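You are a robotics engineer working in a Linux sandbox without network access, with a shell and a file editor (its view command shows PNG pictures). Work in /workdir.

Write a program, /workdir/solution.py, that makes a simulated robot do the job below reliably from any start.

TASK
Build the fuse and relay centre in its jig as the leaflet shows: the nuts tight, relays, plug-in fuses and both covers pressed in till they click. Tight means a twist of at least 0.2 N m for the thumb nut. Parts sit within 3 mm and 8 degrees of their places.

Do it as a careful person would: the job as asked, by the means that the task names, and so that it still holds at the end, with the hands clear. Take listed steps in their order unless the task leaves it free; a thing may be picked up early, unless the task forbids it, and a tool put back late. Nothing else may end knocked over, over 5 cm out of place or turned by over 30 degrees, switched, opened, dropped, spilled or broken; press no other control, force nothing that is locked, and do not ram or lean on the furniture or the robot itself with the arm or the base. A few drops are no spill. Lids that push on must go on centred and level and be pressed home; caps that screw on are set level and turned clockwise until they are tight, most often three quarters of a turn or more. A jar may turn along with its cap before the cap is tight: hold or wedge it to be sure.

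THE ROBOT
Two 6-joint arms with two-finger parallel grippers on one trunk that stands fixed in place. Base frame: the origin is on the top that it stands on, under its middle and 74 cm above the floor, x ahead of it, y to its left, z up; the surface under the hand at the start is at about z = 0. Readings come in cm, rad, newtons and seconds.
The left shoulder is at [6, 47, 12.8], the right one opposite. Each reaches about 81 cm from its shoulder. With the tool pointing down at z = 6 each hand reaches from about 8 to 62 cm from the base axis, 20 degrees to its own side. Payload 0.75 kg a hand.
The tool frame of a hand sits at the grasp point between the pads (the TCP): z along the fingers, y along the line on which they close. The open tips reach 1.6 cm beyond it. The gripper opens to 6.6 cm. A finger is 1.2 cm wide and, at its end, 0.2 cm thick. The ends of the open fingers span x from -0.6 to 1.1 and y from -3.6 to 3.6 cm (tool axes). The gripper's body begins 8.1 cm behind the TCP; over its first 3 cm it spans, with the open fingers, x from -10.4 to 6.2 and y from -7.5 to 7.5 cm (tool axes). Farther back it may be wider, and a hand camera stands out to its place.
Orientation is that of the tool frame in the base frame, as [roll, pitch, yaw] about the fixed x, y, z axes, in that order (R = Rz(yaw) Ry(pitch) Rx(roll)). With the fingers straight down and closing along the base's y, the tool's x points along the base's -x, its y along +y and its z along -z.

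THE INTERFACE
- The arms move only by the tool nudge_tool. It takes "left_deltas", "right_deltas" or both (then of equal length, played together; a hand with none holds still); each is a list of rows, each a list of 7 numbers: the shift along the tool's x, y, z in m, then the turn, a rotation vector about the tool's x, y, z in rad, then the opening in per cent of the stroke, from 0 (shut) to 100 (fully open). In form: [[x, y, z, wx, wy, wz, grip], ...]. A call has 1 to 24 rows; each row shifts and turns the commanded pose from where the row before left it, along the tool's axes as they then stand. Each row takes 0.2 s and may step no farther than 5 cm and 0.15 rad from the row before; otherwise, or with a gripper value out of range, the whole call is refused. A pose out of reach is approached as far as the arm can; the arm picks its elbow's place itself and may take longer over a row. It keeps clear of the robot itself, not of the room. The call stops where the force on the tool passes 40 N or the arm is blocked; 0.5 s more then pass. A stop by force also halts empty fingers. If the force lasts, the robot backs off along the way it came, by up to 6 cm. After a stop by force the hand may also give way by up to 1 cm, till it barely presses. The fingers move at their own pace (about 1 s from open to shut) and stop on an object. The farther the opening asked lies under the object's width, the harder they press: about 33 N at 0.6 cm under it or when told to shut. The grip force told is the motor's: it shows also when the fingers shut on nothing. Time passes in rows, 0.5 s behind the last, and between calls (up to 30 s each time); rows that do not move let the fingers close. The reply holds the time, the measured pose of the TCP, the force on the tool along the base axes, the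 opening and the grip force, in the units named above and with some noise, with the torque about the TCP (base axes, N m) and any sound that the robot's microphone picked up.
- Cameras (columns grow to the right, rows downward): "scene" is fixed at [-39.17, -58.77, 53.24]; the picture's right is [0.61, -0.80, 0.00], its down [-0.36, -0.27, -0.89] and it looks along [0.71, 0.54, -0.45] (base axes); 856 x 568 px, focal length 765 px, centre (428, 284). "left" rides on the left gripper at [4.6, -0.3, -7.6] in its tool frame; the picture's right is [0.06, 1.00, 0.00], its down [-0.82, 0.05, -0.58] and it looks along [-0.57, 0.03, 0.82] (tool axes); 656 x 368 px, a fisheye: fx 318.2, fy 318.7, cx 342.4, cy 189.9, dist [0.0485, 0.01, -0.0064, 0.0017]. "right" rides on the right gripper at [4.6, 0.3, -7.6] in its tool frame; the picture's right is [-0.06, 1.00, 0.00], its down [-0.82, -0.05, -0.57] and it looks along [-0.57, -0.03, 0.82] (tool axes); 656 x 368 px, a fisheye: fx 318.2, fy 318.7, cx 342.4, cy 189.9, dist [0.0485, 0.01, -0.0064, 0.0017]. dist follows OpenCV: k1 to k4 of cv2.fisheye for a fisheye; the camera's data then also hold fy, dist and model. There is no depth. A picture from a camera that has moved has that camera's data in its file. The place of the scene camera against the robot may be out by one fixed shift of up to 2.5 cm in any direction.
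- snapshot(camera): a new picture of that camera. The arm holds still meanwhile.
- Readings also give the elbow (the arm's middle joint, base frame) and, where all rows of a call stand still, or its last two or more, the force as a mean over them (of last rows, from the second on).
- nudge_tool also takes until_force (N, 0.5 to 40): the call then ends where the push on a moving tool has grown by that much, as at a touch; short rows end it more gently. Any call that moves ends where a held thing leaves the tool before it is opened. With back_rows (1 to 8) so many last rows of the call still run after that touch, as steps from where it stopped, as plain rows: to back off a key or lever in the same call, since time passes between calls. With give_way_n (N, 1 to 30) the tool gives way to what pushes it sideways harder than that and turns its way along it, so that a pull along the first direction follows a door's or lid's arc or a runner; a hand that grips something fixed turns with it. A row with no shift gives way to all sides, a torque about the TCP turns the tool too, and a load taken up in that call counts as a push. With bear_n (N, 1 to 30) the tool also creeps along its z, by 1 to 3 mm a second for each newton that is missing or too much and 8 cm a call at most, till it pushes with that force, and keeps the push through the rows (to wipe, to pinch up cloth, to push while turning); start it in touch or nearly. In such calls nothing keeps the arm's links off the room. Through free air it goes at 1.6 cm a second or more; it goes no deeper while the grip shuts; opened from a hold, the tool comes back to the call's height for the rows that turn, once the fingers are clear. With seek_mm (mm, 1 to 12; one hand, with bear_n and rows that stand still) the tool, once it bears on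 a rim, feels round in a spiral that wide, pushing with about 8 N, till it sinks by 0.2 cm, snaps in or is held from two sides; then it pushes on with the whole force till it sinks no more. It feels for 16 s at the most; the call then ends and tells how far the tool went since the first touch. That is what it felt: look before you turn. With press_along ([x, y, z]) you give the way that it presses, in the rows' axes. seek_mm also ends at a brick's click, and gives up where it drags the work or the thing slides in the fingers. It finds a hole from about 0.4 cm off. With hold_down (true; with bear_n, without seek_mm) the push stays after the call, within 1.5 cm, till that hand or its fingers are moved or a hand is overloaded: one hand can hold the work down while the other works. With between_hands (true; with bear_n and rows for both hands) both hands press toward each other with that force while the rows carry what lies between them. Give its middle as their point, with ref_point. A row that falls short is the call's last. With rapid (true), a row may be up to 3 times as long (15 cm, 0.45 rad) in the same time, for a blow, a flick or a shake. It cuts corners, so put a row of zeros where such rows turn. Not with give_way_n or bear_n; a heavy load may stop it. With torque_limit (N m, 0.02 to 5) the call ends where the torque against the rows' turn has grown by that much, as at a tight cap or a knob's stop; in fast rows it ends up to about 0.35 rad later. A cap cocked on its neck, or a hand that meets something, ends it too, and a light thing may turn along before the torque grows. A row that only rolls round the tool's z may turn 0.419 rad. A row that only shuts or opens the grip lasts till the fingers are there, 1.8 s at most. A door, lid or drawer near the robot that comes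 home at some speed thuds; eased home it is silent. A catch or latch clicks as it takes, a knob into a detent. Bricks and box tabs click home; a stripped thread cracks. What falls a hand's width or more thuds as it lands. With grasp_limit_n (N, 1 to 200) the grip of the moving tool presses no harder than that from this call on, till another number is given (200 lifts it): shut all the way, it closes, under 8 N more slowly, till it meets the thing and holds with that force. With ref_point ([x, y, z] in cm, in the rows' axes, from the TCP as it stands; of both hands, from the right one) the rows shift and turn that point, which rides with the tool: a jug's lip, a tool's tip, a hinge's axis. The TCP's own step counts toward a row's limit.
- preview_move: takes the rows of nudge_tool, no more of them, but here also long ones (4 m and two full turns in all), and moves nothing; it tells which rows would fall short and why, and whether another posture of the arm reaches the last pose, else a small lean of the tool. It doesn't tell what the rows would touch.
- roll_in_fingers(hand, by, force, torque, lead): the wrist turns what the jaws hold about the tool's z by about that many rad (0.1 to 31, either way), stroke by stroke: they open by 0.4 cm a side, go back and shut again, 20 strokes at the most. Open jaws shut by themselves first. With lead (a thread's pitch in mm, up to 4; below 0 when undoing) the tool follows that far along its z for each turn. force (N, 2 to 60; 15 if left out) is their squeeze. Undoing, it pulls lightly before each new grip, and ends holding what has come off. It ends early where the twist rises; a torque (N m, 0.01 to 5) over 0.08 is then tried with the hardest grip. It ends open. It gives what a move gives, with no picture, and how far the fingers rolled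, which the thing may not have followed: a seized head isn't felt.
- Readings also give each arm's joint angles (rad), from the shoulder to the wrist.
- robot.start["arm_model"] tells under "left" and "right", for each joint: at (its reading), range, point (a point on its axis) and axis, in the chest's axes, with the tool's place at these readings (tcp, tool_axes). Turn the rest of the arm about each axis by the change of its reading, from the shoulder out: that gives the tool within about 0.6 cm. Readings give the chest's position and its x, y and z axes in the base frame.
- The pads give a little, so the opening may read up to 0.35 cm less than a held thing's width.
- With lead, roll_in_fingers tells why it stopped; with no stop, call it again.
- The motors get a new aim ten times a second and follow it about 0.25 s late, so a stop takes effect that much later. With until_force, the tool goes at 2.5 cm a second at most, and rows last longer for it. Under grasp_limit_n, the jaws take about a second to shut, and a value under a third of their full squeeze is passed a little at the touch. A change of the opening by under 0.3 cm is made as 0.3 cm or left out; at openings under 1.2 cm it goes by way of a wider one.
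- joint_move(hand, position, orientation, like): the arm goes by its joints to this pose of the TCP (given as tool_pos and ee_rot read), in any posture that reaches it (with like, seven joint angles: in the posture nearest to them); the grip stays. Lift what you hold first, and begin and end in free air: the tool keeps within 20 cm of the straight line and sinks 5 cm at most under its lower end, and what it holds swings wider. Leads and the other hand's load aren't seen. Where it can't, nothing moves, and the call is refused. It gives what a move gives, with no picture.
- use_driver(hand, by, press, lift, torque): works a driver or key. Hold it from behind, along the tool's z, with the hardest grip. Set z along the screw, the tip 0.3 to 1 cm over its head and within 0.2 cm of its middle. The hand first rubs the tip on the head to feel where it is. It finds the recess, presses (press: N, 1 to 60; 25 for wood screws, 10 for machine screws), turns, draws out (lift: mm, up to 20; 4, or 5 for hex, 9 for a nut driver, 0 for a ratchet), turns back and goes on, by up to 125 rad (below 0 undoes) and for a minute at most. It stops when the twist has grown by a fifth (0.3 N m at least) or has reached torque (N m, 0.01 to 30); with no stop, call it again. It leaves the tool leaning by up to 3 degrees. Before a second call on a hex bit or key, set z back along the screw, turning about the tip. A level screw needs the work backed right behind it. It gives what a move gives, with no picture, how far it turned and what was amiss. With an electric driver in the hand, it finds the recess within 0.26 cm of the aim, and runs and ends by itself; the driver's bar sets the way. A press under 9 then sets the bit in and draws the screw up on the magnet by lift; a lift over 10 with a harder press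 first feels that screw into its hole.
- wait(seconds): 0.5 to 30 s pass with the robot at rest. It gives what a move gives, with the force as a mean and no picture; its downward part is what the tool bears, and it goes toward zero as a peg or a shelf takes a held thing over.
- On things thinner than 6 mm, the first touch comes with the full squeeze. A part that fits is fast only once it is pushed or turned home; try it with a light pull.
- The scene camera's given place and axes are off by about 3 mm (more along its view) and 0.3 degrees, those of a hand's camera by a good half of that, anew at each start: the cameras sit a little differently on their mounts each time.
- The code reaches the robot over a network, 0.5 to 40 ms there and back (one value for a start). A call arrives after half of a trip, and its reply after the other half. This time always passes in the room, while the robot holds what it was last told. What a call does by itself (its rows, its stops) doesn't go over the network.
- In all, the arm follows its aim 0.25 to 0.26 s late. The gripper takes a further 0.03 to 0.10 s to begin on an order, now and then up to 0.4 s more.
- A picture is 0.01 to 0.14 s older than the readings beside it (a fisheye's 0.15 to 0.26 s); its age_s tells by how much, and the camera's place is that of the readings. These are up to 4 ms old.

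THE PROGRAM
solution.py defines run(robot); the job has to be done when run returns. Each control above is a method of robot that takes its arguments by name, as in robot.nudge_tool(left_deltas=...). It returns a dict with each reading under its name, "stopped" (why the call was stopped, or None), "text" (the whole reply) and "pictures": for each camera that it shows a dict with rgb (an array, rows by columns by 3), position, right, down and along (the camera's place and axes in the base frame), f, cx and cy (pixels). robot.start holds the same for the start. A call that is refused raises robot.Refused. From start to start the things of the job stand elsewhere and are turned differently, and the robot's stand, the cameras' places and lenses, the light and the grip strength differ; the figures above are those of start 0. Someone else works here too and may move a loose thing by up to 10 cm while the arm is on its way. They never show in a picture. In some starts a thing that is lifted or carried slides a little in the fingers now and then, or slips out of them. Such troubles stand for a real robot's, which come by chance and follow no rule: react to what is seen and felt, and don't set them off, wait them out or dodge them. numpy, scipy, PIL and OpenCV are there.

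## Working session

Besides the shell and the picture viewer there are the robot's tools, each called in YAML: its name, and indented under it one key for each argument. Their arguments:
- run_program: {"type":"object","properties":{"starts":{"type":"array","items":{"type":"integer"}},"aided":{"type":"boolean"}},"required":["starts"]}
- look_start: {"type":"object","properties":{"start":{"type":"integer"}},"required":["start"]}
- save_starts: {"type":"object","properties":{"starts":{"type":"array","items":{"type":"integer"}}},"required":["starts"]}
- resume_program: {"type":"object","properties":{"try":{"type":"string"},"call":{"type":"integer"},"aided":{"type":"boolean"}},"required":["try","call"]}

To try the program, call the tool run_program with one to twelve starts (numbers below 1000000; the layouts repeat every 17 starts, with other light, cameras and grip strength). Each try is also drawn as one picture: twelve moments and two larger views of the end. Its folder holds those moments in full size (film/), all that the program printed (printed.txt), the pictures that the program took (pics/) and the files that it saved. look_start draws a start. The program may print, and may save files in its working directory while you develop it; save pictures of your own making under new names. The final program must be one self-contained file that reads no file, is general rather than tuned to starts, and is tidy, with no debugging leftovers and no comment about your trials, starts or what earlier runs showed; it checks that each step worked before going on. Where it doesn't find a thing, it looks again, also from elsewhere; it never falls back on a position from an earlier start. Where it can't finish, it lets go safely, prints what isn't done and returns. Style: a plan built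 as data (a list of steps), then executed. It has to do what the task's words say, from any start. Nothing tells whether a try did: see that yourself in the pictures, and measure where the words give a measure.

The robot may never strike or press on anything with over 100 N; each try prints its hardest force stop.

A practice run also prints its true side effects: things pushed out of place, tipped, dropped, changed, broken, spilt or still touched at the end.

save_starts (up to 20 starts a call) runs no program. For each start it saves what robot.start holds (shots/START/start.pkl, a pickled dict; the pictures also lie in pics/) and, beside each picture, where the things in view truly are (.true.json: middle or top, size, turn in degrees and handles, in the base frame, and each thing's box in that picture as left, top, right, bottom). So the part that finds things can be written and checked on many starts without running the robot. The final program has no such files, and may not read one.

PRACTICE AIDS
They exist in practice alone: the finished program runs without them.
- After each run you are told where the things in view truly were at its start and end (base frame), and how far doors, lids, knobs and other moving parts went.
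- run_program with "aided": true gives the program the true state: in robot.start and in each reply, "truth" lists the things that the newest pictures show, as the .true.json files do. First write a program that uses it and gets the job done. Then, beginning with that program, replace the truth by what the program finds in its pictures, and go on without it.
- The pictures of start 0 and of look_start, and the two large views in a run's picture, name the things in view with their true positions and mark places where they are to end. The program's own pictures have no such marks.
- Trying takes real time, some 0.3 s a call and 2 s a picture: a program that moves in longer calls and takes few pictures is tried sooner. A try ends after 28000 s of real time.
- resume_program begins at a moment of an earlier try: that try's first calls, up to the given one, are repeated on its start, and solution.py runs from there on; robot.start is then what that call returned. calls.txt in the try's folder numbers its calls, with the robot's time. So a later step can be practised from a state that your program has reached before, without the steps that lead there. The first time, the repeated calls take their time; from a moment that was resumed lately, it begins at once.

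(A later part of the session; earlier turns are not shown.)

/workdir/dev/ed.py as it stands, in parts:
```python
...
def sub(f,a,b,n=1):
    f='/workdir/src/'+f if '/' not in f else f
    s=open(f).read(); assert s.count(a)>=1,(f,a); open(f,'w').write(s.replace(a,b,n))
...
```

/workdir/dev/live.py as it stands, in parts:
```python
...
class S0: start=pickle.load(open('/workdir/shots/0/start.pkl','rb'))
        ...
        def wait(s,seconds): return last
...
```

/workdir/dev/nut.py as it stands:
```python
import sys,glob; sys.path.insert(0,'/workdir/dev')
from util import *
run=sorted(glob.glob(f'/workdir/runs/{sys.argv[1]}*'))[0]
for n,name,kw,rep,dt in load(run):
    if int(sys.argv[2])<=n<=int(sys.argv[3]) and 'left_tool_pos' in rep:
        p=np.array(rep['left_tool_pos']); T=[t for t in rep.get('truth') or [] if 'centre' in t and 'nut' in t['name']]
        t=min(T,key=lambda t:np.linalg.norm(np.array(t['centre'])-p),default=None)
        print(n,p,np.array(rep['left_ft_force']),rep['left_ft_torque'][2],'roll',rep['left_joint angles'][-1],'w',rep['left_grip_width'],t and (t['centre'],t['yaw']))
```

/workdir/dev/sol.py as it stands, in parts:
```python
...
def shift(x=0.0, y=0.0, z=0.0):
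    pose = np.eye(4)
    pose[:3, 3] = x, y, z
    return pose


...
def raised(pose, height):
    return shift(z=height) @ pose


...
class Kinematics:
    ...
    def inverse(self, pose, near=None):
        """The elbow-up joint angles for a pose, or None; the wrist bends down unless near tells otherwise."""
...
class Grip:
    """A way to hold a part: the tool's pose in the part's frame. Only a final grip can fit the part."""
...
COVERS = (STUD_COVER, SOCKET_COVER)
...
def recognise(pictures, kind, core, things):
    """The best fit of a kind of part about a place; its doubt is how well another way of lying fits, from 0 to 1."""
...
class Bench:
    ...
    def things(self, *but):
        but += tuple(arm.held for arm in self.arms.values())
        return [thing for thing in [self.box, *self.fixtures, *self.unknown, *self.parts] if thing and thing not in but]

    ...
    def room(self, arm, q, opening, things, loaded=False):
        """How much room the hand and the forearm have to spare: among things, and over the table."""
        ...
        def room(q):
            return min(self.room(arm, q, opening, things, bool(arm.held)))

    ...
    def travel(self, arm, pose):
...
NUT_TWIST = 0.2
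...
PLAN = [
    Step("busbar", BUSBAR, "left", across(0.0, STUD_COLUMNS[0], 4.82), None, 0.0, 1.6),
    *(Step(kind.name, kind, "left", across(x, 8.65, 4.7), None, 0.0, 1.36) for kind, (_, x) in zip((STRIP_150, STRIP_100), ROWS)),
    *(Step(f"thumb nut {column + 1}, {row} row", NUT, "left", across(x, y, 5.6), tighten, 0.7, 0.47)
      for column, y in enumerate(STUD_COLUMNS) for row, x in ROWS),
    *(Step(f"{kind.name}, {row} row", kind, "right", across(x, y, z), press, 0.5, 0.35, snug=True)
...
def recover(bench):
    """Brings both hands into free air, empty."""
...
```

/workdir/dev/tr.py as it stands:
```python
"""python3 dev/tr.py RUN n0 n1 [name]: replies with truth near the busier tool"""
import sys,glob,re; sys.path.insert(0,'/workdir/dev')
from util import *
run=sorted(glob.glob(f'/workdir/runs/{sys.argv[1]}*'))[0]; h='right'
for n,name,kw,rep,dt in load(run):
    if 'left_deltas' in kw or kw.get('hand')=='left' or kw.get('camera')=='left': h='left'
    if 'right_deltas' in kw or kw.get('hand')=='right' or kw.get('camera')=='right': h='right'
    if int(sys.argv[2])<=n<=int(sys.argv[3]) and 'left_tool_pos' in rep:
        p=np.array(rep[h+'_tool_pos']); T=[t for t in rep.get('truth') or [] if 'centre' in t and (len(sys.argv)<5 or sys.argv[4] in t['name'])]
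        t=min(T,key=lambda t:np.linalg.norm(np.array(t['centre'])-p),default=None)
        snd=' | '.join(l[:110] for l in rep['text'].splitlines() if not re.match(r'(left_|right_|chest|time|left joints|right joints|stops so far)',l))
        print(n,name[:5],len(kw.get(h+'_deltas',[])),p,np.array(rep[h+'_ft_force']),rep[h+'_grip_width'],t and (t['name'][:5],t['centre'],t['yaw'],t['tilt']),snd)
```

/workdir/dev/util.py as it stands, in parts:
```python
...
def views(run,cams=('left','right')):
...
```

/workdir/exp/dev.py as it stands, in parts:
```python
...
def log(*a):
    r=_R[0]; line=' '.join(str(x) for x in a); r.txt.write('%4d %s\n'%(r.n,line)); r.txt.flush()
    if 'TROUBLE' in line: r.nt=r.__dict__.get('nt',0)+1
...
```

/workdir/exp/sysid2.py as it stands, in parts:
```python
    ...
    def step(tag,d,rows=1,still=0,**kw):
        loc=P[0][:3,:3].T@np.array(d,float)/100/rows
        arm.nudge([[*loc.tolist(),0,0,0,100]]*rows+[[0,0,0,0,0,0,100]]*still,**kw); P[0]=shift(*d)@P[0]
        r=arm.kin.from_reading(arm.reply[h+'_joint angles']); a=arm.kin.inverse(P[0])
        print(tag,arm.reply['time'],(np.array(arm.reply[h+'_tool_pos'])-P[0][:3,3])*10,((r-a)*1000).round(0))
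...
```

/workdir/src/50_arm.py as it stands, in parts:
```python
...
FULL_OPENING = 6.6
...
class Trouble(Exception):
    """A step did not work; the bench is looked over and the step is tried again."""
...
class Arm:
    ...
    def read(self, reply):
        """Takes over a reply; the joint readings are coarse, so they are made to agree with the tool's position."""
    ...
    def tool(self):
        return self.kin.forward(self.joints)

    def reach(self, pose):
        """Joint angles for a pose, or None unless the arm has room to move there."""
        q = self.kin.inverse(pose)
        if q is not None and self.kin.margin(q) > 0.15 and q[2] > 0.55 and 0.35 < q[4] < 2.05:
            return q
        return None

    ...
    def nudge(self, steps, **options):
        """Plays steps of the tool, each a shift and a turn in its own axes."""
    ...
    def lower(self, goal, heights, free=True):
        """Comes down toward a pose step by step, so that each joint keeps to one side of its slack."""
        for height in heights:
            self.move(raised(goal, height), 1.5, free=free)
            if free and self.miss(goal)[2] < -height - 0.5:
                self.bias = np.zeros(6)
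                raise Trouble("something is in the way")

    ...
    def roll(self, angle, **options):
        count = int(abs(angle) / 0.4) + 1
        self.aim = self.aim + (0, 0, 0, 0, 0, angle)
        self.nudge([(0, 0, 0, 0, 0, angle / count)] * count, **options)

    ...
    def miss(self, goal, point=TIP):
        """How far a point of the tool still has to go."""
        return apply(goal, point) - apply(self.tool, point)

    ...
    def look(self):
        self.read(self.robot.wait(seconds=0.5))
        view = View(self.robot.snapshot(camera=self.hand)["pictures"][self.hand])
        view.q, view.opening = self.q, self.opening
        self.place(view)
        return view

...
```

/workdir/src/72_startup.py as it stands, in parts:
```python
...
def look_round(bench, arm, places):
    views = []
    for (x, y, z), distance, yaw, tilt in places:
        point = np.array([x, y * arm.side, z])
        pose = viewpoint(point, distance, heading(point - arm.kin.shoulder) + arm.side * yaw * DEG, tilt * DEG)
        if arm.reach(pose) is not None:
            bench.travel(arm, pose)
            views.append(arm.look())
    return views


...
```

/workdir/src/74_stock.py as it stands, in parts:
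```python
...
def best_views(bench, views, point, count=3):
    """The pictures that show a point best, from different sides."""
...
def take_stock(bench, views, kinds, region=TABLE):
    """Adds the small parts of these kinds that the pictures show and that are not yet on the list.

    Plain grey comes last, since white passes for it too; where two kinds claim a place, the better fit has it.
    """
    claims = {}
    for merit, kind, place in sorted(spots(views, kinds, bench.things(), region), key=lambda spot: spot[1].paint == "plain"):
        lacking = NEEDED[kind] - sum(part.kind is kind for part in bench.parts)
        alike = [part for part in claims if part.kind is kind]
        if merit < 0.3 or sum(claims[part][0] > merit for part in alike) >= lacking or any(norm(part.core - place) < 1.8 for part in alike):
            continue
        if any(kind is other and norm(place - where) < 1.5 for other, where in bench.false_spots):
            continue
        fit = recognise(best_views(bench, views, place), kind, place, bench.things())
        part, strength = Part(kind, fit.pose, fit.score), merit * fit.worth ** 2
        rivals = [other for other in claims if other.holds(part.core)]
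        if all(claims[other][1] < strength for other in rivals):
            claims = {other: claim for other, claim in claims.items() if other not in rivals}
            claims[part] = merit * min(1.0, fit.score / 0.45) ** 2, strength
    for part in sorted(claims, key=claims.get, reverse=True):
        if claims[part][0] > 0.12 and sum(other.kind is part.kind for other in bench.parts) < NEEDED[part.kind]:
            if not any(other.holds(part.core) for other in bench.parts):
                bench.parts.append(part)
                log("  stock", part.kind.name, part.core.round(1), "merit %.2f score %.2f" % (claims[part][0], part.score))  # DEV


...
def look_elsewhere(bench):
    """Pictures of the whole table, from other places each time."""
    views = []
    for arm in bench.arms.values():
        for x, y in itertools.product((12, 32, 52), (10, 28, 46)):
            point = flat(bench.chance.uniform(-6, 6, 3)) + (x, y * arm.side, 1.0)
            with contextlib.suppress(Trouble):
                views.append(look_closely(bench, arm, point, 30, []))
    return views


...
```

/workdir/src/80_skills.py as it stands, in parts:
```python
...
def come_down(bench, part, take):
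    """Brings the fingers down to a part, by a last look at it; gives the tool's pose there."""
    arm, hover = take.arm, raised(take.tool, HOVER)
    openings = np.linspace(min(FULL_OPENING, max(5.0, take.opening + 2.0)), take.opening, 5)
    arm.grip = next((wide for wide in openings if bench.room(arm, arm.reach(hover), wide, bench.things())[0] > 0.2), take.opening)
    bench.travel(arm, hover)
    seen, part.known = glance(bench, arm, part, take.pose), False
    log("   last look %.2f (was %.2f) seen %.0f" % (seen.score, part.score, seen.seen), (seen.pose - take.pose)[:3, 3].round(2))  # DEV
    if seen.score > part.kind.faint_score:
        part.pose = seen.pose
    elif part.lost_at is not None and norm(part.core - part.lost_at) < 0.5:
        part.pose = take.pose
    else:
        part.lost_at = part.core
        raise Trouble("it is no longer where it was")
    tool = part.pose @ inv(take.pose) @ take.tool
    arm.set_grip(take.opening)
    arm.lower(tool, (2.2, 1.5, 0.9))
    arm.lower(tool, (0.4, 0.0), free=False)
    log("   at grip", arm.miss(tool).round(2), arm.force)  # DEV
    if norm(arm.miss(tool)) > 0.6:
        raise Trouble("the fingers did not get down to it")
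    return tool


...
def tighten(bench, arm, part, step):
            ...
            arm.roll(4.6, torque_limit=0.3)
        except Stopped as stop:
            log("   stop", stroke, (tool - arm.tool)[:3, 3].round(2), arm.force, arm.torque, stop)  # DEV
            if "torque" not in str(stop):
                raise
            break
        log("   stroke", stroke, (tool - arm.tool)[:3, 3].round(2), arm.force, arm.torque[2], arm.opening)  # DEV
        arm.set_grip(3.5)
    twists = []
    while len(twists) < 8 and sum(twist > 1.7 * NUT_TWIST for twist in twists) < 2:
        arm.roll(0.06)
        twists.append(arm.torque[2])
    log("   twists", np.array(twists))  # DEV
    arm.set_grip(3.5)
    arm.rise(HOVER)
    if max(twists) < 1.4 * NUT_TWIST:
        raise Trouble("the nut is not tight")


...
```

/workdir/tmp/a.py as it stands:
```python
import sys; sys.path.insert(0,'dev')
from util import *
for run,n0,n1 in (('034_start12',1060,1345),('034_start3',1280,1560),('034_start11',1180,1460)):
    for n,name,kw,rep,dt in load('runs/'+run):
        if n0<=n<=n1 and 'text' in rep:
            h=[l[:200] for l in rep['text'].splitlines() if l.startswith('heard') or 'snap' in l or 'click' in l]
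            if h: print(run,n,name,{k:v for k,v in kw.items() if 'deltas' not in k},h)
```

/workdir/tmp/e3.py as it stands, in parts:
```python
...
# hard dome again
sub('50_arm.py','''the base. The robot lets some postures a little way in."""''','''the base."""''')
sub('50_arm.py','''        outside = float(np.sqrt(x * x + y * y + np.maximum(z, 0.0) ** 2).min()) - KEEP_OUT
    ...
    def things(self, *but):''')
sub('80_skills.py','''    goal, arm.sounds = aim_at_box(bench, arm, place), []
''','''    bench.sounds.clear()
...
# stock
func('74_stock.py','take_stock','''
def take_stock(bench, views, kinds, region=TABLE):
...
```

```bash
cd /workdir; for p in "23 493" "23 1105" "24 299" "25 1332" "33 1090" "33 1172"; do set -- $p; echo "== $p: $(awk -v n=$2 '$1<=n' runs/043_start$1/log.txt | grep -vE ' box |TROUBLE' | tail -1 | cut -c1-100)"; python3 dev/tr.py 043_start$1 $(($2-2)) $2 | cut -c1-125; done
```

```text
== 23 493:  491    over its place [-0.19 -0.15 -0.42] [-0.1  0.3  0.1]
492 nudge 1 [33.02 -1.27  9.73] [ 1.  -1.3 -3.4] 2.49 ('thumb', [33.2, -0.6, 8.4], -79.0, 2) 
493 nudge 1 [33.02 -1.69  9.75] [-0.3  2.4  0.6] 2.49 ('thumb', [33.2, -1.1, 8.4], -79.0, 2) 
== 23 1105: 1102    felt [-0.02  0.41 -0.33] [-0.8 -1.2  1.5] None []
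1103 nudge 2 [ 33.74 -15.96   8.22] [-0.2  0.3 -4.9] 2.77 ('plug-', [33.0, -14.2, 5.6], -90.0, 5) 
1104 nudge 1 [ 33.69 -15.36   7.94] [-5.1 -5.1  2.4] 2.77 ('plug-', [32.9, -13.6, 5.3], -88.0, 4) 
1105 nudge 1 [ 33.81 -15.21   7.93] [-9.7 -6.4 13.7] 2.77 ('plug-', [33.1, -13.5, 5.3], -88.0, 3) 
== 24 299:  297    over its place [ 0.16  0.27 -0.48] [ 0.5 -0.1 -0.1]
298 nudge 1 [33.1   3.43  9.67] [ 0.1 -0.1 -3.3] 2.43 ('thumb', [32.9, 4.1, 8.5], -53.0, 1) 
299 nudge 1 [33.43  3.23  9.68] [-3.2  5.1 -0.6] 2.43 ('thumb', [33.2, 3.9, 8.4], -53.0, 1) 
== 25 1332: 1329    last look 0.66 (was 0.57) seen 70 [-0.01  0.05 -0.02]
1330 nudge 1 [ 63.48 -30.81   4.39] [ 6.4  1.6 -3.1] 4.49 ('plug-', [64.4, -29.3, 0.5], 52.0, 90) 
1331 nudge 1 [ 63.46 -30.61   4.2 ] [ 1.9 -0.3  2.5] 4.49 ('plug-', [64.4, -29.3, 0.5], 52.0, 90) 
1332 nudge 1 [ 63.64 -30.55   3.95] [-7.6 -1.7  1.4] 4.49 ('plug-', [64.4, -29.3, 0.5], 52.0, 90) 
== 33 1090: 1086    over its place [ 0.07  0.73 -0.13] [11.8 -0.3 -0.3]
1088 nudge 2 [32.92  2.74  5.76] [ 1.9 -1.5 -5.5] 2.1 ('micro', [33.1, 4.0, 4.3], -90.0, 2) 
1089 nudge 1 [32.93  2.78  5.75] [ 0.2 -3.  -7.3] 2.1 ('micro', [33.1, 4.1, 4.3], -90.0, 0) 
1090 nudge 1 [33.28  3.15  6.49] [-5.7 -9.8  0.3] 2.1 ('micro', [33.5, 4.5, 5.1], -90.0, 1) 
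== 33 1172: 1170    last look 0.45 (was 0.61) seen 97 [0.1  0.36 0.15]
1171 nudge 1 [16.46 17.83  5.66] [ 0.3 -8.5  0.8] 3.8 ('micro', [16.7, 16.6, 0.8], -141.0, 90) 
1172 nudge 1 [16.48 17.94  5.19] [ -0.5 -15.9   0. ] 3.8 ('micro', [16.7, 16.6, 0.8], -141.0, 90) 
```

```bash
cd /workdir; python3 - <<'E'
import sys; sys.path.insert(0,'dev')
from ed import *
sub('50_arm.py','''            if free and self.miss(goal)[2] < -height - 0.5:
''','''            if free and self.miss(goal)[2] < -height - (0.5 if self.force[2] > 6 else 0.9):
''')
sub('80_skills.py','''    twists = []
    while len(twists) < 8 and sum(twist > 1.7 * NUT_TWIST for twist in twists) < 2:
        arm.roll(0.06)
''','''    twists = [0.0]
    while len(twists) < 9 and min(twists[-2:]) < 1.7 * NUT_TWIST and arm.opening > 2.25:
        arm.roll(0.06)
''')
sub('80_skills.py','''    if max(twists) < 1.4 * NUT_TWIST:
        raise''','''    if max(map(min, zip(twists, twists[1:])), default=0.0) < (1.6 if part.troubles < 3 else 1.25) * NUT_TWIST:
        part.troubles += 1
        raise''')
sub('80_skills.py','''    arm.grip = next((wide for wide in openings if bench.room(arm, arm.reach(hover), wide, bench.things())[0] > 0.2), take.opening)
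''','''    q = arm.kin.inverse(hover)
    arm.grip = next((wide for wide in openings if bench.room(arm, q, wide, bench.things())[0] > 0.2), take.opening)
''')
sub('72_startup.py','''            bench.travel(arm, pose)
            views.append(arm.look())
''','''            with contextlib.suppress(Trouble):
                bench.travel(arm, pose)
                views.append(arm.look())
''')
sub('74_stock.py','''        fit = recognise(best_views(bench, views, place), kind, place, bench.things())
''','''        fit = recognise(best_views(bench, views, place) or views[-1:], kind, place, bench.things())
''')
E
cat > exp/inject.py <<'E'
LIMIT=2900
_S=int(os.getcwd().split('start')[-1]); _rng=np.random.default_rng(_S)
_pools=[PLAN[0:3],PLAN[3:7],PLAN[7:11],PLAN[11:17],PLAN[17:19]]
_todo={p[_rng.integers(len(p))].name for p in _pools}
_seat=seat
def seat(bench,step,put):
    if step.name in _todo:
        _todo.remove(step.name); arm=put.arm
        off=np.array([_rng.uniform(-4,4),_rng.uniform(0,5)*arm.side,0])*(1.6 if step.kind in COVERS else 1)
        bench.travel(arm,shift(*off)@raised(put.tool,step.entry+4.5)); arm.grip=FULL_OPENING
        with contextlib.suppress(Trouble): arm.nudge([np.zeros(6)])
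        arm.read(bench.robot.wait(seconds=1.5)); arm.hold=arm.hold._replace(grip=Grip(None,9,0,False)); arm.look()
        log('INJECT',step.name,arm.tool[:3,3].round(1)); raise Trouble('injected')
    return _seat(bench,step,put)
_locate=locate; _nf=Counter()
def locate(bench,arm,kind):
    if _nf[kind]: raise Trouble('gave up')
    try: return _locate(bench,arm,kind)
    except Trouble as t:
        if 'not found' in str(t): _nf[kind]+=1
        raise
_carry=carry_out
def carry_out(bench,step):
    try: return _carry(bench,step)
    except Trouble as t:
        log('FAILED',t); _nf.clear()
        with contextlib.suppress(Trouble): recover(bench)
E
python3 dev/build.py exp/rec.py exp/dev.py exp/inject.py; python3 tmp/smoke.py 034_start1 949 2>&1 | tail -2 | cut -c1-200; cat tmp/smoke.py | head -20
```

```text
2483 lines
    _S=int(os.getcwd().split('start')[-1]); _rng=np.random.default_rng(_S)
ValueError: invalid literal for int() with base 10: '/workdir/tmp/sm'
import sys,os,runpy; sys.path.insert(0,'/workdir/dev')
from util import *
run,n=sys.argv[1],int(sys.argv[2])
rep=[l[3] for l in load('/workdir/runs/'+run) if l[0]==n and 'time' in l[3]][0]
os.makedirs('/workdir/tmp/sm',exist_ok=True); os.chdir('/workdir/tmp/sm')
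class R:
    start=rep
    class Refused(Exception): pass
    def __getattr__(s,name):
        def f(**kw): print(name); sys.exit()
        return f
runpy.run_path('/workdir/solution.py')['run'](R())Traceback (most recent call last):
  File "/workdir/dev/build.py", line 13, in <module>
    G={'__name__':'chk'}; exec(compile(txt,'solution.py','exec'),G); used=set()
                          ~~~~^^^^^^^^^^^^^^^^^^^^^^^^^^^^^^^^^^^^^
  File "solution.py", line 2458, in <module>
    _S=int(os.getcwd().split('start')[-1]); _rng=np.random.default_rng(_S)
ValueError: invalid literal for int() with base 10: '/workdir'
```

```bash
cd /workdir; sed -i "s/_S=int(os.getcwd().split('start')\[-1\])/_S=int('0'+re.sub(r'\\\\D','',os.getcwd().split('start')[-1]))/" exp/inject.py; head -2 exp/inject.py; python3 dev/build.py exp/rec.py exp/dev.py exp/inject.py; python3 tmp/smoke.py 034_start1 949 2>&1 | tail -2 | cut -c1-200
```

```text
LIMIT=2900
_S=int('0'+re.sub(r'\D','',os.getcwd().split('start')[-1])); _rng=np.random.default_rng(_S)
2483 lines
wait
END troubles 0 t=1317 calls=949 cpu=1 real=0
```

run_program:
  starts: [1005,1006,1014,1015,1017,1008,1011,1013]
  aided: true

```text
start 1005: the program ran to its end; ended at 3078 s after 2342 calls; force stops 2, the hardest at 42 N; side effects: none; picture: runs/044_start1005/film.png
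truly, at the start (base frame, cm): copper busbar middle [26.4, 41.2, 1.5], turned -67.0 degrees; strip fuse middle [17.9, 2.1, 0.7], turned 127.0 degrees; strip fuse middle [25.8, 28.7, 1.5], turned 87.0 degrees; power relay middle [39.6, -14.0, 1.8], turned 0.0 degrees; power relay middle [7.7, -20.9, 1.3], turned -67.0 degrees; micro relay middle [24.0, -40.4, 0.8], turned -49.0 degrees; micro relay middle [15.7, -8.5, 0.8], turned 44.0 degrees; plug-in fuse middle [8.6, -30.3, 0.5], turned 154.0 degrees; plug-in fuse middle [19.9, -35.2, 1.7], turned 180.0 degrees; plug-in fuse middle [40.8, -0.7, 0.5], turned 83.0 degrees; plug-in fuse middle [15.1, -14.3, 0.5], turned -134.0 degrees; plug-in fuse middle [37.2, -42.3, 0.5], turned -95.0 degrees; plug-in fuse middle [31.3, -42.9, 0.5], turned -35.0 degrees; thumb nut middle [3.1, 14.7, 1.1], turned -41.0 degrees; thumb nut middle [42.0, 16.6, 1.1], turned 16.0 degrees; thumb nut middle [31.1, 23.4, 1.2], turned -174.0 degrees
truly, at the end (base frame, cm): copper busbar middle [30.4, 14.0, 4.7], turned -90.0 degrees; strip fuse middle [33.0, 11.5, 4.6], turned 90.0 degrees; strip fuse middle [27.8, 11.5, 4.6], turned 90.0 degrees; power relay middle [27.9, 3.2, 3.7], turned -90.0 degrees; power relay middle [33.1, 3.1, 3.7], turned -90.0 degrees; micro relay middle [33.1, -1.1, 3.7], turned -90.0 degrees; micro relay middle [27.9, -1.1, 3.6], turned -90.0 degrees; plug-in fuse middle [33.0, -4.2, 3.4], turned -90.0 degrees; plug-in fuse middle [27.8, -6.8, 3.4], turned 90.0 degrees; plug-in fuse middle [33.0, -9.4, 3.4], turned -90.0 degrees; plug-in fuse middle [27.8, -4.2, 3.4], turned -90.0 degrees; plug-in fuse middle [33.0, -6.8, 3.4], turned -90.0 degrees; plug-in fuse middle [27.8, -9.3, 3.5], turned 90.0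 degrees; thumb nut middle [33.0, 14.1, 5.5], turned -59.0 degrees; thumb nut middle [33.0, 9.0, 5.5], turned 43.0 degrees; thumb nut middle [27.8, 14.1, 5.5], turned -10.0 degrees
END troubles 18 t=3078 calls=2342 cpu=163 real=3620

start 1006: the program ran to its end; ended at 2469 s after 1877 calls; force stops 2, the hardest at 47 N; side effects: none; picture: runs/044_start1006/film.png
truly, at the start (base frame, cm): copper busbar middle [26.1, 40.2, 1.5], turned 147.0 degrees; strip fuse middle [18.4, 30.0, 0.7], turned -97.0 degrees; strip fuse middle [44.3, 35.3, 0.8], turned 12.0 degrees; power relay middle [7.9, -7.8, 1.3], turned -58.0 degrees; power relay middle [14.8, -0.5, 1.3], turned -152.0 degrees; micro relay middle [35.5, -41.7, 0.8], turned -167.0 degrees; plug-in fuse middle [13.1, -15.9, 0.5], turned 38.0 degrees; plug-in fuse middle [19.0, -16.1, 0.5], turned -129.0 degrees; plug-in fuse middle [42.6, -15.1, 0.5], turned 137.0 degrees; plug-in fuse middle [12.2, -23.8, 0.5], turned -144.0 degrees; plug-in fuse middle [44.2, -5.9, 0.5], turned 37.0 degrees; plug-in fuse middle [10.7, -31.7, 0.5], turned -125.0 degrees; thumb nut middle [21.5, 20.6, 1.2], turned -155.0 degrees; thumb nut middle [16.9, 10.3, 1.1], turned 46.0 degrees; thumb nut middle [43.0, 14.7, 1.1], turned -47.0 degrees; thumb nut middle [48.4, 30.1, 1.1], turned -95.0 degrees
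truly, at the end (base frame, cm): copper busbar middle [30.5, 14.1, 4.7], turned 90.0 degrees; strip fuse middle [33.0, 11.6, 4.6], turned 90.0 degrees; strip fuse middle [27.9, 11.6, 4.6], turned -90.0 degrees; power relay middle [33.1, 3.2, 3.7], turned 90.0 degrees; power relay middle [27.9, 3.2, 3.7], turned -90.0 degrees; micro relay middle [27.9, -1.0, 3.6], turned -90.0 degrees; micro relay middle [33.1, -1.0, 3.7], turned -90.0 degrees; plug-in fuse middle [33.1, -4.1, 3.4], turned -90.0 degrees; plug-in fuse middle [27.8, -6.7, 3.4], turned -90.0 degrees; plug-in fuse middle [33.1, -9.3, 3.4], turned -90.0 degrees; plug-in fuse middle [27.9, -4.1, 3.5], turned -90.0 degrees; plug-in fuse middle [33.0, -6.7, 3.5], turned -90.0 degrees; plug-in fuse middle [27.9, -9.3, 3.4], turned -90.0 degrees; thumb nut middle [33.1, 14.2, 5.5], turned 4.0 degrees; thumb nut middle [27.9, 14.2, 5.5], turned 153.0 degrees; thumb nut middle [27.9, 9.1, 5.5], turned 78.0 degrees
END troubles 18 t=2469 calls=1877 cpu=103 real=3153

start 1014: the program crashed; ended at 3808 s after 2901 calls; force stops 2, the hardest at 46 N; side effects: fc stud cover is still touched; picture: runs/044_start1014/film.png
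truly, at the start (base frame, cm): copper busbar middle [16.7, 23.5, 0.7], turned -154.0 degrees; strip fuse middle [15.8, 0.7, 0.7], turned 149.0 degrees; strip fuse middle [43.8, 21.8, 0.8], turned 140.0 degrees; power relay middle [21.0, -17.4, 1.5], turned 179.0 degrees; power relay middle [33.3, -25.8, 1.3], turned -113.0 degrees; micro relay middle [37.0, -56.7, 0.8], turned -70.0 degrees; micro relay middle [14.3, -5.8, 0.8], turned -141.0 degrees; plug-in fuse middle [20.3, -7.6, 0.5], turned -23.0 degrees; plug-in fuse middle [43.1, -21.5, 0.5], turned -153.0 degrees; plug-in fuse middle [59.8, -34.4, 0.5], turned 70.0 degrees; plug-in fuse middle [43.5, -28.2, 0.5], turned 62.0 degrees; plug-in fuse middle [22.6, -54.3, 0.5], turned -75.0 degrees; plug-in fuse middle [21.7, -23.4, 0.7], turned -174.0 degrees; thumb nut middle [34.6, 31.6, 1.9], turned -69.0 degrees; thumb nut middle [27.4, 42.2, 1.1], turned 50.0 degrees; thumb nut middle [11.9, 13.7, 1.1], turned 171.0 degrees
truly, at the end (base frame, cm): copper busbar middle [30.5, 4.2, 4.7], turned 90.0 degrees; strip fuse middle [33.1, 1.6, 4.6], turned -90.0 degrees; strip fuse middle [27.9, 1.6, 4.6], turned 90.0 degrees; power relay middle [33.1, -6.8, 3.7], turned -90.0 degrees; power relay middle [27.9, -6.8, 3.7], turned -90.0 degrees; micro relay middle [33.1, -11.0, 3.6], turned -90.0 degrees; micro relay middle [27.9, -11.0, 3.7], turned -90.0 degrees; plug-in fuse middle [33.1, -14.1, 3.4], turned -90.0 degrees; plug-in fuse middle [27.9, -16.7, 3.5], turned -90.0 degrees; plug-in fuse middle [33.0, -19.3, 3.4], turned -90.0 degrees; plug-in fuse middle [27.8, -14.1, 3.4], turned -90.0 degrees; plug-in fuse middle [33.0, -16.7, 3.4], turned -90.0 degrees; plug-in fuse middle [27.8, -19.3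, 3.4], turned -90.0 degrees; thumb nut middle [27.9, -0.9, 5.5], turned 67.0 degrees; thumb nut middle [33.1, 4.2, 5.5], turned -130.0 degrees; thumb nut middle [27.9, 4.2, 5.5], turned -67.0 degrees
END troubles 11 t=3808 calls=2901 cpu=396 real=4491
limit

start 1015: the program crashed; ended at 3531 s after 2901 calls; force stops 1, the hardest at 46 N; side effects: none; picture: runs/044_start1015/film.png
truly, at the start (base frame, cm): copper busbar middle [18.4, 10.9, 0.7], turned 23.0 degrees; strip fuse middle [19.6, 48.3, 0.7], turned 118.0 degrees; strip fuse middle [30.7, 21.5, 1.1], turned 34.0 degrees; power relay middle [15.9, -4.7, 1.3], turned 18.0 degrees; power relay middle [34.5, -40.2, 1.3], turned -32.0 degrees; micro relay middle [19.3, -13.7, 0.8], turned 168.0 degrees; micro relay middle [44.5, 3.8, 0.8], turned 47.0 degrees; plug-in fuse middle [38.9, -15.7, 0.5], turned 71.0 degrees; plug-in fuse middle [12.6, -19.0, 0.5], turned 67.0 degrees; plug-in fuse middle [32.3, -46.7, 0.5], turned -158.0 degrees; plug-in fuse middle [9.8, 0.1, 0.5], turned 55.0 degrees; plug-in fuse middle [43.6, -3.2, 0.5], turned -7.0 degrees; plug-in fuse middle [29.2, -17.7, 0.5], turned -10.0 degrees; thumb nut middle [24.6, 21.8, 1.3], turned 177.0 degrees; thumb nut middle [12.8, 10.0, 1.1], turned 21.0 degrees; thumb nut middle [42.4, 9.2, 1.1], turned -112.0 degrees
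truly, at the end (base frame, cm): copper busbar middle [30.4, 14.2, 4.7], turned -90.0 degrees; strip fuse middle [33.0, 11.6, 4.6], turned -90.0 degrees; strip fuse middle [27.9, 11.6, 4.6], turned -90.0 degrees; power relay middle [29.5, -2.0, 4.9], turned -103.0 degrees; power relay middle [33.1, 3.3, 3.7], turned -90.0 degrees; micro relay middle [19.3, -13.7, 0.8], turned 168.0 degrees; micro relay middle [44.5, 3.8, 0.8], turned 47.0 degrees; plug-in fuse middle [38.9, -15.7, 0.5], turned 71.0 degrees; plug-in fuse middle [12.6, -19.0, 0.5], turned 67.0 degrees; plug-in fuse middle [32.3, -46.7, 0.5], turned -158.0 degrees; plug-in fuse middle [10.2, 20.1, 0.5], turned -91.0 degrees; plug-in fuse middle [43.6, -3.2, 0.5], turned -7.0 degrees; plug-in fuse middle [29.2, -17.7, 0.5], turned -10.0 degrees; thumb nut middle [27.8, 14.2, 5.5], turned -151.0 degrees; thumb nut middle [33.0, 9.1, 5.5], turned -118.0 degrees; thumb nut middle [27.8, 9.1, 5.5], turned 38.0 degrees
END troubles 14 t=3531 calls=2901 cpu=424 real=3851
limit

start 1017: the program crashed; ended at 3286 s after 2901 calls; force stops 0; side effects: none; picture: runs/044_start1017/film.png
truly, at the start (base frame, cm): copper busbar middle [23.0, 23.6, 0.7], turned 92.0 degrees; strip fuse middle [45.0, 44.6, 0.7], turned 10.0 degrees; strip fuse middle [13.9, 31.7, 0.7], turned 38.0 degrees; power relay middle [31.6, -16.3, 1.3], turned 83.0 degrees; power relay middle [6.2, -15.2, 1.3], turned -37.0 degrees; micro relay middle [16.3, -9.4, 0.8], turned 8.0 degrees; micro relay middle [5.2, -8.7, 0.8], turned 136.0 degrees; plug-in fuse middle [13.2, 12.0, 0.5], turned 124.0 degrees; plug-in fuse middle [43.3, -14.5, 0.5], turned 91.0 degrees; plug-in fuse middle [44.0, -7.0, 0.5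], turned -13.0 degrees; plug-in fuse middle [25.5, -45.9, 0.5], turned -9.0 degrees; plug-in fuse middle [7.4, -25.5, 0.5], turned 59.0 degrees; plug-in fuse middle [15.8, -1.3, 0.5], turned 60.0 degrees; thumb nut middle [37.7, 21.4, 1.1], turned -124.0 degrees; thumb nut middle [30.2, 47.9, 1.1], turned 85.0 degrees; thumb nut middle [43.6, 23.4, 1.1], turned 54.0 degrees
truly, at the end (base frame, cm): copper busbar middle [30.5, 14.3, 4.7], turned 90.0 degrees; strip fuse middle [33.1, 11.6, 4.6], turned -90.0 degrees; strip fuse middle [50.9, 48.3, 0.7], turned -180.0 degrees; power relay middle [31.6, -16.3, 1.3], turned 83.0 degrees; power relay middle [6.2, -15.2, 1.3], turned -37.0 degrees; micro relay middle [16.3, -9.4, 0.8], turned 8.0 degrees; micro relay middle [5.2, -8.7, 0.8], turned 136.0 degrees; plug-in fuse middle [13.2, 12.0, 0.5], turned 124.0 degrees; plug-in fuse middle [43.3, -14.5, 0.5], turned 91.0 degrees; plug-in fuse middle [44.0, -7.0, 0.5], turned -13.0 degrees; plug-in fuse middle [25.5, -45.9, 0.5], turned -9.0 degrees; plug-in fuse middle [7.4, -25.5, 0.5], turned 59.0 degrees; plug-in fuse middle [15.8, -1.3, 0.5], turned 60.0 degrees; thumb nut middle [30.2, 47.9, 1.1], turned 85.0 degrees; thumb nut middle [43.6, 23.4, 1.1], turned 54.0 degrees; thumb nut middle [17.4, 5.7, 1.1], turned 29.0 degrees
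END troubles 13 t=3286 calls=2901 cpu=333 real=3006
limit

start 1008: the program ran to its end; ended at 2888 s after 2183 calls; force stops 0; side effects: none; picture: runs/044_start1008/film.png
truly, at the start (base frame, cm): copper busbar middle [48.2, 30.6, 0.7], turned 135.0 degrees; strip fuse middle [25.6, 26.5, 1.7], turned -23.0 degrees; strip fuse middle [16.7, 19.6, 0.7], turned -3.0 degrees; power relay middle [14.4, 8.5, 1.3], turned -39.0 degrees; power relay middle [23.5, -39.7, 1.3], turned 144.0 degrees; micro relay middle [16.9, 0.5, 0.8], turned -72.0 degrees; micro relay middle [43.9, 8.0, 0.8], turned 28.0 degrees; plug-in fuse middle [12.3, -7.7, 0.5], turned -65.0 degrees; plug-in fuse middle [15.6, -25.4, 0.5], turned 105.0 degrees; plug-in fuse middle [46.9, -39.8, 0.5], turned -68.0 degrees; plug-in fuse middle [20.6, -15.3, 0.5], turned -45.0 degrees; plug-in fuse middle [43.7, -9.5, 0.5], turned 63.0 degrees; plug-in fuse middle [39.3, -2.3, 1.0], turned 0.0 degrees; thumb nut middle [36.8, 55.2, 1.1], turned 180.0 degrees; thumb nut middle [20.1, 50.7, 1.1], turned 113.0 degrees; thumb nut middle [11.6, 30.1, 1.1], turned -75.0 degrees
truly, at the end (base frame, cm): copper busbar middle [30.5, 14.3, 4.7], turned -90.0 degrees; strip fuse middle [33.1, 11.7, 4.6], turned 90.0 degrees; strip fuse middle [28.0, 11.6, 4.6], turned -90.0 degrees; power relay middle [28.0, 3.3, 3.7], turned -90.0 degrees; power relay middle [33.2, 3.3, 3.7], turned -90.0 degrees; micro relay middle [33.2, -0.9, 3.7], turned -90.0 degrees; micro relay middle [28.0, -0.9, 3.7], turned -90.0 degrees; plug-in fuse middle [27.9, -6.6, 3.4], turned -90.0 degrees; plug-in fuse middle [33.2, -4.0, 3.4], turned -90.0 degrees; plug-in fuse middle [33.1, -9.2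, 3.4], turned 90.0 degrees; plug-in fuse middle [28.0, -4.0, 3.4], turned -90.0 degrees; plug-in fuse middle [33.1, -6.6, 3.4], turned -90.0 degrees; plug-in fuse middle [28.0, -9.2, 3.4], turned -90.0 degrees; thumb nut middle [33.2, 9.1, 5.5], turned -20.0 degrees; thumb nut middle [28.0, 9.1, 5.5], turned 130.0 degrees; thumb nut middle [33.2, 14.2, 5.5], turned -129.0 degrees
END troubles 21 t=2888 calls=2183 cpu=140 real=3521

start 1011: the program crashed; ended at 3463 s after 2901 calls; force stops 0; side effects: none; picture: runs/044_start1011/film.png
truly, at the start (base frame, cm): copper busbar middle [21.3, 16.8, 0.7], turned -104.0 degrees; strip fuse middle [17.7, 8.1, 0.7], turned -68.0 degrees; strip fuse middle [50.2, 23.9, 0.7], turned 3.0 degrees; power relay middle [10.3, -5.0, 1.3], turned -138.0 degrees; power relay middle [16.6, -17.3, 1.3], turned -175.0 degrees; micro relay middle [17.2, -1.5, 0.8], turned 114.0 degrees; plug-in fuse middle [7.3, -29.0, 0.5], turned -171.0 degrees; plug-in fuse middle [31.8, -47.1, 0.5], turned -178.0 degrees; plug-in fuse middle [64.4, -29.3, 0.5], turned 52.0 degrees; plug-in fuse middle [43.1, -17.3, 0.5], turned -66.0 degrees; plug-in fuse middle [25.6, -47.1, 0.5], turned 42.0 degrees; plug-in fuse middle [46.0, -5.1, 0.5], turned 137.0 degrees; thumb nut middle [16.7, 38.8, 1.1], turned 89.0 degrees; thumb nut middle [41.0, 23.2, 1.9], turned -96.0 degrees; thumb nut middle [46.1, 4.4, 1.1], turned 19.0 degrees; short cover middle [63.3, 32.6, 3.2], turned 11.0 degrees
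truly, at the end (base frame, cm): copper busbar middle [30.6, 9.2, 4.7], turned 90.0 degrees; strip fuse middle [33.1, 6.6, 4.6], turned -90.0 degrees; strip fuse middle [28.0, 6.6, 4.6], turned 90.0 degrees; power relay middle [10.3, -5.0, 1.3], turned -138.0 degrees; power relay middle [16.6, -17.3, 1.3], turned -175.0 degrees; micro relay middle [11.1, -34.8, 0.8], turned 60.0 degrees; micro relay middle [51.5, 46.1, 0.8], turned -180.0 degrees; plug-in fuse middle [7.3, -29.0, 0.5], turned -171.0 degrees; plug-in fuse middle [31.8, -47.1, 0.5], turned -178.0 degrees; plug-in fuse middle [64.4, -29.3, 0.5], turned 52.0 degrees; plug-in fuse middle [43.1, -17.3, 0.5], turned -66.0 degrees; plug-in fuse middle [25.6, -47.1, 0.5], turned 42.0 degrees; plug-in fuse middle [45.9, -51.7, 0.5], turned 0.0 degrees; thumb nut middle [33.1, 9.2, 5.5], turned -69.0 degrees; thumb nut middle [41.0, 23.2, 1.9], turned -96.0 degrees; thumb nut middle [22.0, 22.4, 1.9], turned 38.0 degrees
END troubles 13 t=3463 calls=2901 cpu=377 real=3297
limit

start 1013: the program crashed; ended at 4051 s after 2901 calls; force stops 1, the hardest at 44 N; side effects: fc fuse2 is still touched; picture: runs/044_start1013/film.png
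truly, at the start (base frame, cm): copper busbar middle [15.3, 26.6, 0.7], turned -67.0 degrees; strip fuse middle [13.8, 0.8, 0.7], turned 92.0 degrees; strip fuse middle [18.6, 12.0, 0.7], turned -117.0 degrees; power relay middle [9.1, -21.4, 1.3], turned -176.0 degrees; power relay middle [61.1, -19.2, 1.3], turned 57.0 degrees; micro relay middle [38.4, -48.2, 0.8], turned -7.0 degrees; micro relay middle [45.7, 2.2, 0.8], turned -134.0 degrees; plug-in fuse middle [24.4, -50.1, 0.5], turned -106.0 degrees; plug-in fuse middle [16.2, -16.0, 0.5], turned -134.0 degrees; plug-in fuse middle [9.2, -8.4, 0.5], turned -113.0 degrees; plug-in fuse middle [31.4, -46.4, 0.5], turned -3.0 degrees; plug-in fuse middle [44.8, -10.9, 0.5], turned 23.0 degrees; plug-in fuse middle [18.5, -8.7, 0.5], turned -175.0 degrees; thumb nut middle [26.9, 18.3, 1.9], turned -177.0 degrees; thumb nut middle [9.4, 11.7, 1.1], turned -11.0 degrees; thumb nut middle [18.1, 42.5, 1.1], turned -73.0 degrees
truly, at the end (base frame, cm): copper busbar middle [30.5, 9.1, 4.7], turned -90.0 degrees; strip fuse middle [33.0, 6.7, 4.6], turned 90.0 degrees; strip fuse middle [27.9, 6.7, 4.6], turned -90.0 degrees; power relay middle [33.1, -1.8, 3.7], turned -90.0 degrees; power relay middle [27.8, -1.7, 3.7], turned -90.0 degrees; micro relay middle [33.1, -6.0, 3.6], turned -90.0 degrees; micro relay middle [27.9, -6.0, 3.6], turned -90.0 degrees; plug-in fuse middle [32.2, -10.5, 4.1], turned 87.0 degrees; plug-in fuse middle [52.1, -26.0, 0.5], turned -75.0 degrees; plug-in fuse middle [9.2, -8.4, 0.5], turned -113.0 degrees; plug-in fuse middle [31.4, -46.4, 0.5], turned -3.0 degrees; plug-in fuse middle [44.8, -10.9, 0.5], turned 23.0 degrees; plug-in fuse middle [18.5, -8.7, 0.5], turned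 -175.0 degrees; thumb nut middle [27.8, 9.2, 5.5], turned -142.0 degrees; thumb nut middle [33.0, 4.1, 5.5], turned 155.0 degrees; thumb nut middle [33.0, 9.2, 5.5], turned 93.0 degrees
END troubles 11 t=4051 calls=2901 cpu=548 real=4314
limit
```

```bash
cd /workdir; for d in runs/044*; do echo "== ${d#*start}"; grep -E "INJECT|TROUBLE|FAILED|STOPPED" $d/log.txt | grep -vE "injected|gave up$" | sed -E 's/TROUBLE/T/; s/ +/ /g' | cut -c1-75 | awk '{k=$0; sub(/^ ?[0-9]+ /,"",k); if(k!=p) print; p=k}' | head -16 | tr '\n' ';'; echo; done
```

```text
== 1005
 176 INJECT 150 A strip fuse [34.8 15.4 11.5]; 444 INJECT thumb nut 1, far row [38. 14.7 13. ];1318 INJECT micro relay, near row [28.8 -5.9 10.4];1938 INJECT 60 A fuse, near row [ 27.3 -15.4 10.3];2093 INJECT socket cover [27.2 -7.5 13.6];2324 T socket cover it was not found;
== 1006
 175 INJECT 150 A strip fuse [30.9 15.6 11.7]; 396 INJECT thumb nut 1, near row [26.6 16.5 13.1]; 730 INJECT power relay, far row [31.3 -1.1 10. ];1277 INJECT 20 A fuse, near row [ 27.5 -12.3 10.3];1628 INJECT socket cover [33.9 -2.8 13.7];1859 T socket cover it was not found;
== 1008
 181 INJECT 150 A strip fuse [37.6 15.6 12. ]; 346 INJECT thumb nut 1, far row [36.6 15.8 13.2]; 552 T thumb nut 1, near row the nut is not tight; 666 T thumb nut 2, far row the nut is not tight; 994 INJECT power relay, near row [24.3 0.5 9.7];1626 INJECT 30 A fuse, far row [ 32.3 -11.8 10. ];1662 T 30 A fuse, far row the fingers did not get down to it;1935 INJECT socket cover [27. -6.5 13.1];2165 T socket cover it was not found;
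== 1011
 134 INJECT busbar [27.5 9. 12.2]; 455 INJECT thumb nut 1, near row [27.7 11.2 13. ]; 470 T thumb nut 1, near row something is in the way; 906 T thumb nut 2, far row there is no way to take it;1733 T thumb nut 2, far row it slipped out of the fingers;1971 T thumb nut 2, far row there is no way to take it;2532 T thumb nut 2, far row it slipped out of the fingers;2767 T thumb nut 2, far row there is no way to take it;
== 1013
 134 INJECT busbar [29.8 12.5 12.3]; 513 T thumb nut 1, near row the nut is not tight; 654 INJECT thumb nut 2, near row [25.6 6.9 12.7]; 846 INJECT power relay, near row [28.2 -6.7 9.9]; 958 T power relay, near row the fingers missed it;1418 T power relay, near row it is no longer where it was;1661 T power relay, near row the fingers missed it;2290 INJECT 20 A fuse, far row [ 33.4 -12.9 10.1];2497 T 20 A fuse, far row there is no way to take it;
== 1014
 177 INJECT 150 A strip fuse [37.6 3.6 12. ]; 390 T 150 A strip fuse there is no way to take it;1183 INJECT thumb nut 1, near row [26.4 8. 13. ];1383 T thumb nut 2, far row the nut is not tight;1576 T thumb nut 2, near row the nut is not tight;1736 INJECT power relay, near row [ 29.7 -10.9 10.1];1864 T power relay, near row the fingers did not get down to it;2609 INJECT 20 A fuse, near row [ 28.8 -22.1 10.2];
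== 1015
 175 T 150 A strip fuse stopped in row 1 (left hand): the force on the tool; 222 INJECT 150 A strip fuse [29.7 11.7 11.8]; 406 T thumb nut 1, far row the nut is not tight; 482 INJECT thumb nut 1, near row [24.8 15.9 12.6]; 746 T thumb nut 1, near row there is no way to take it;2395 T thumb nut 1, near row the nut is not tight;2655 T thumb nut 2, near row the nut is not tight;2817 INJECT power relay, near row [28.9 0.5 9.4];
== 1017
 222 INJECT 100 A strip fuse [29.3 10.8 12.2]; 433 T 100 A strip fuse there is no way to take it;
```

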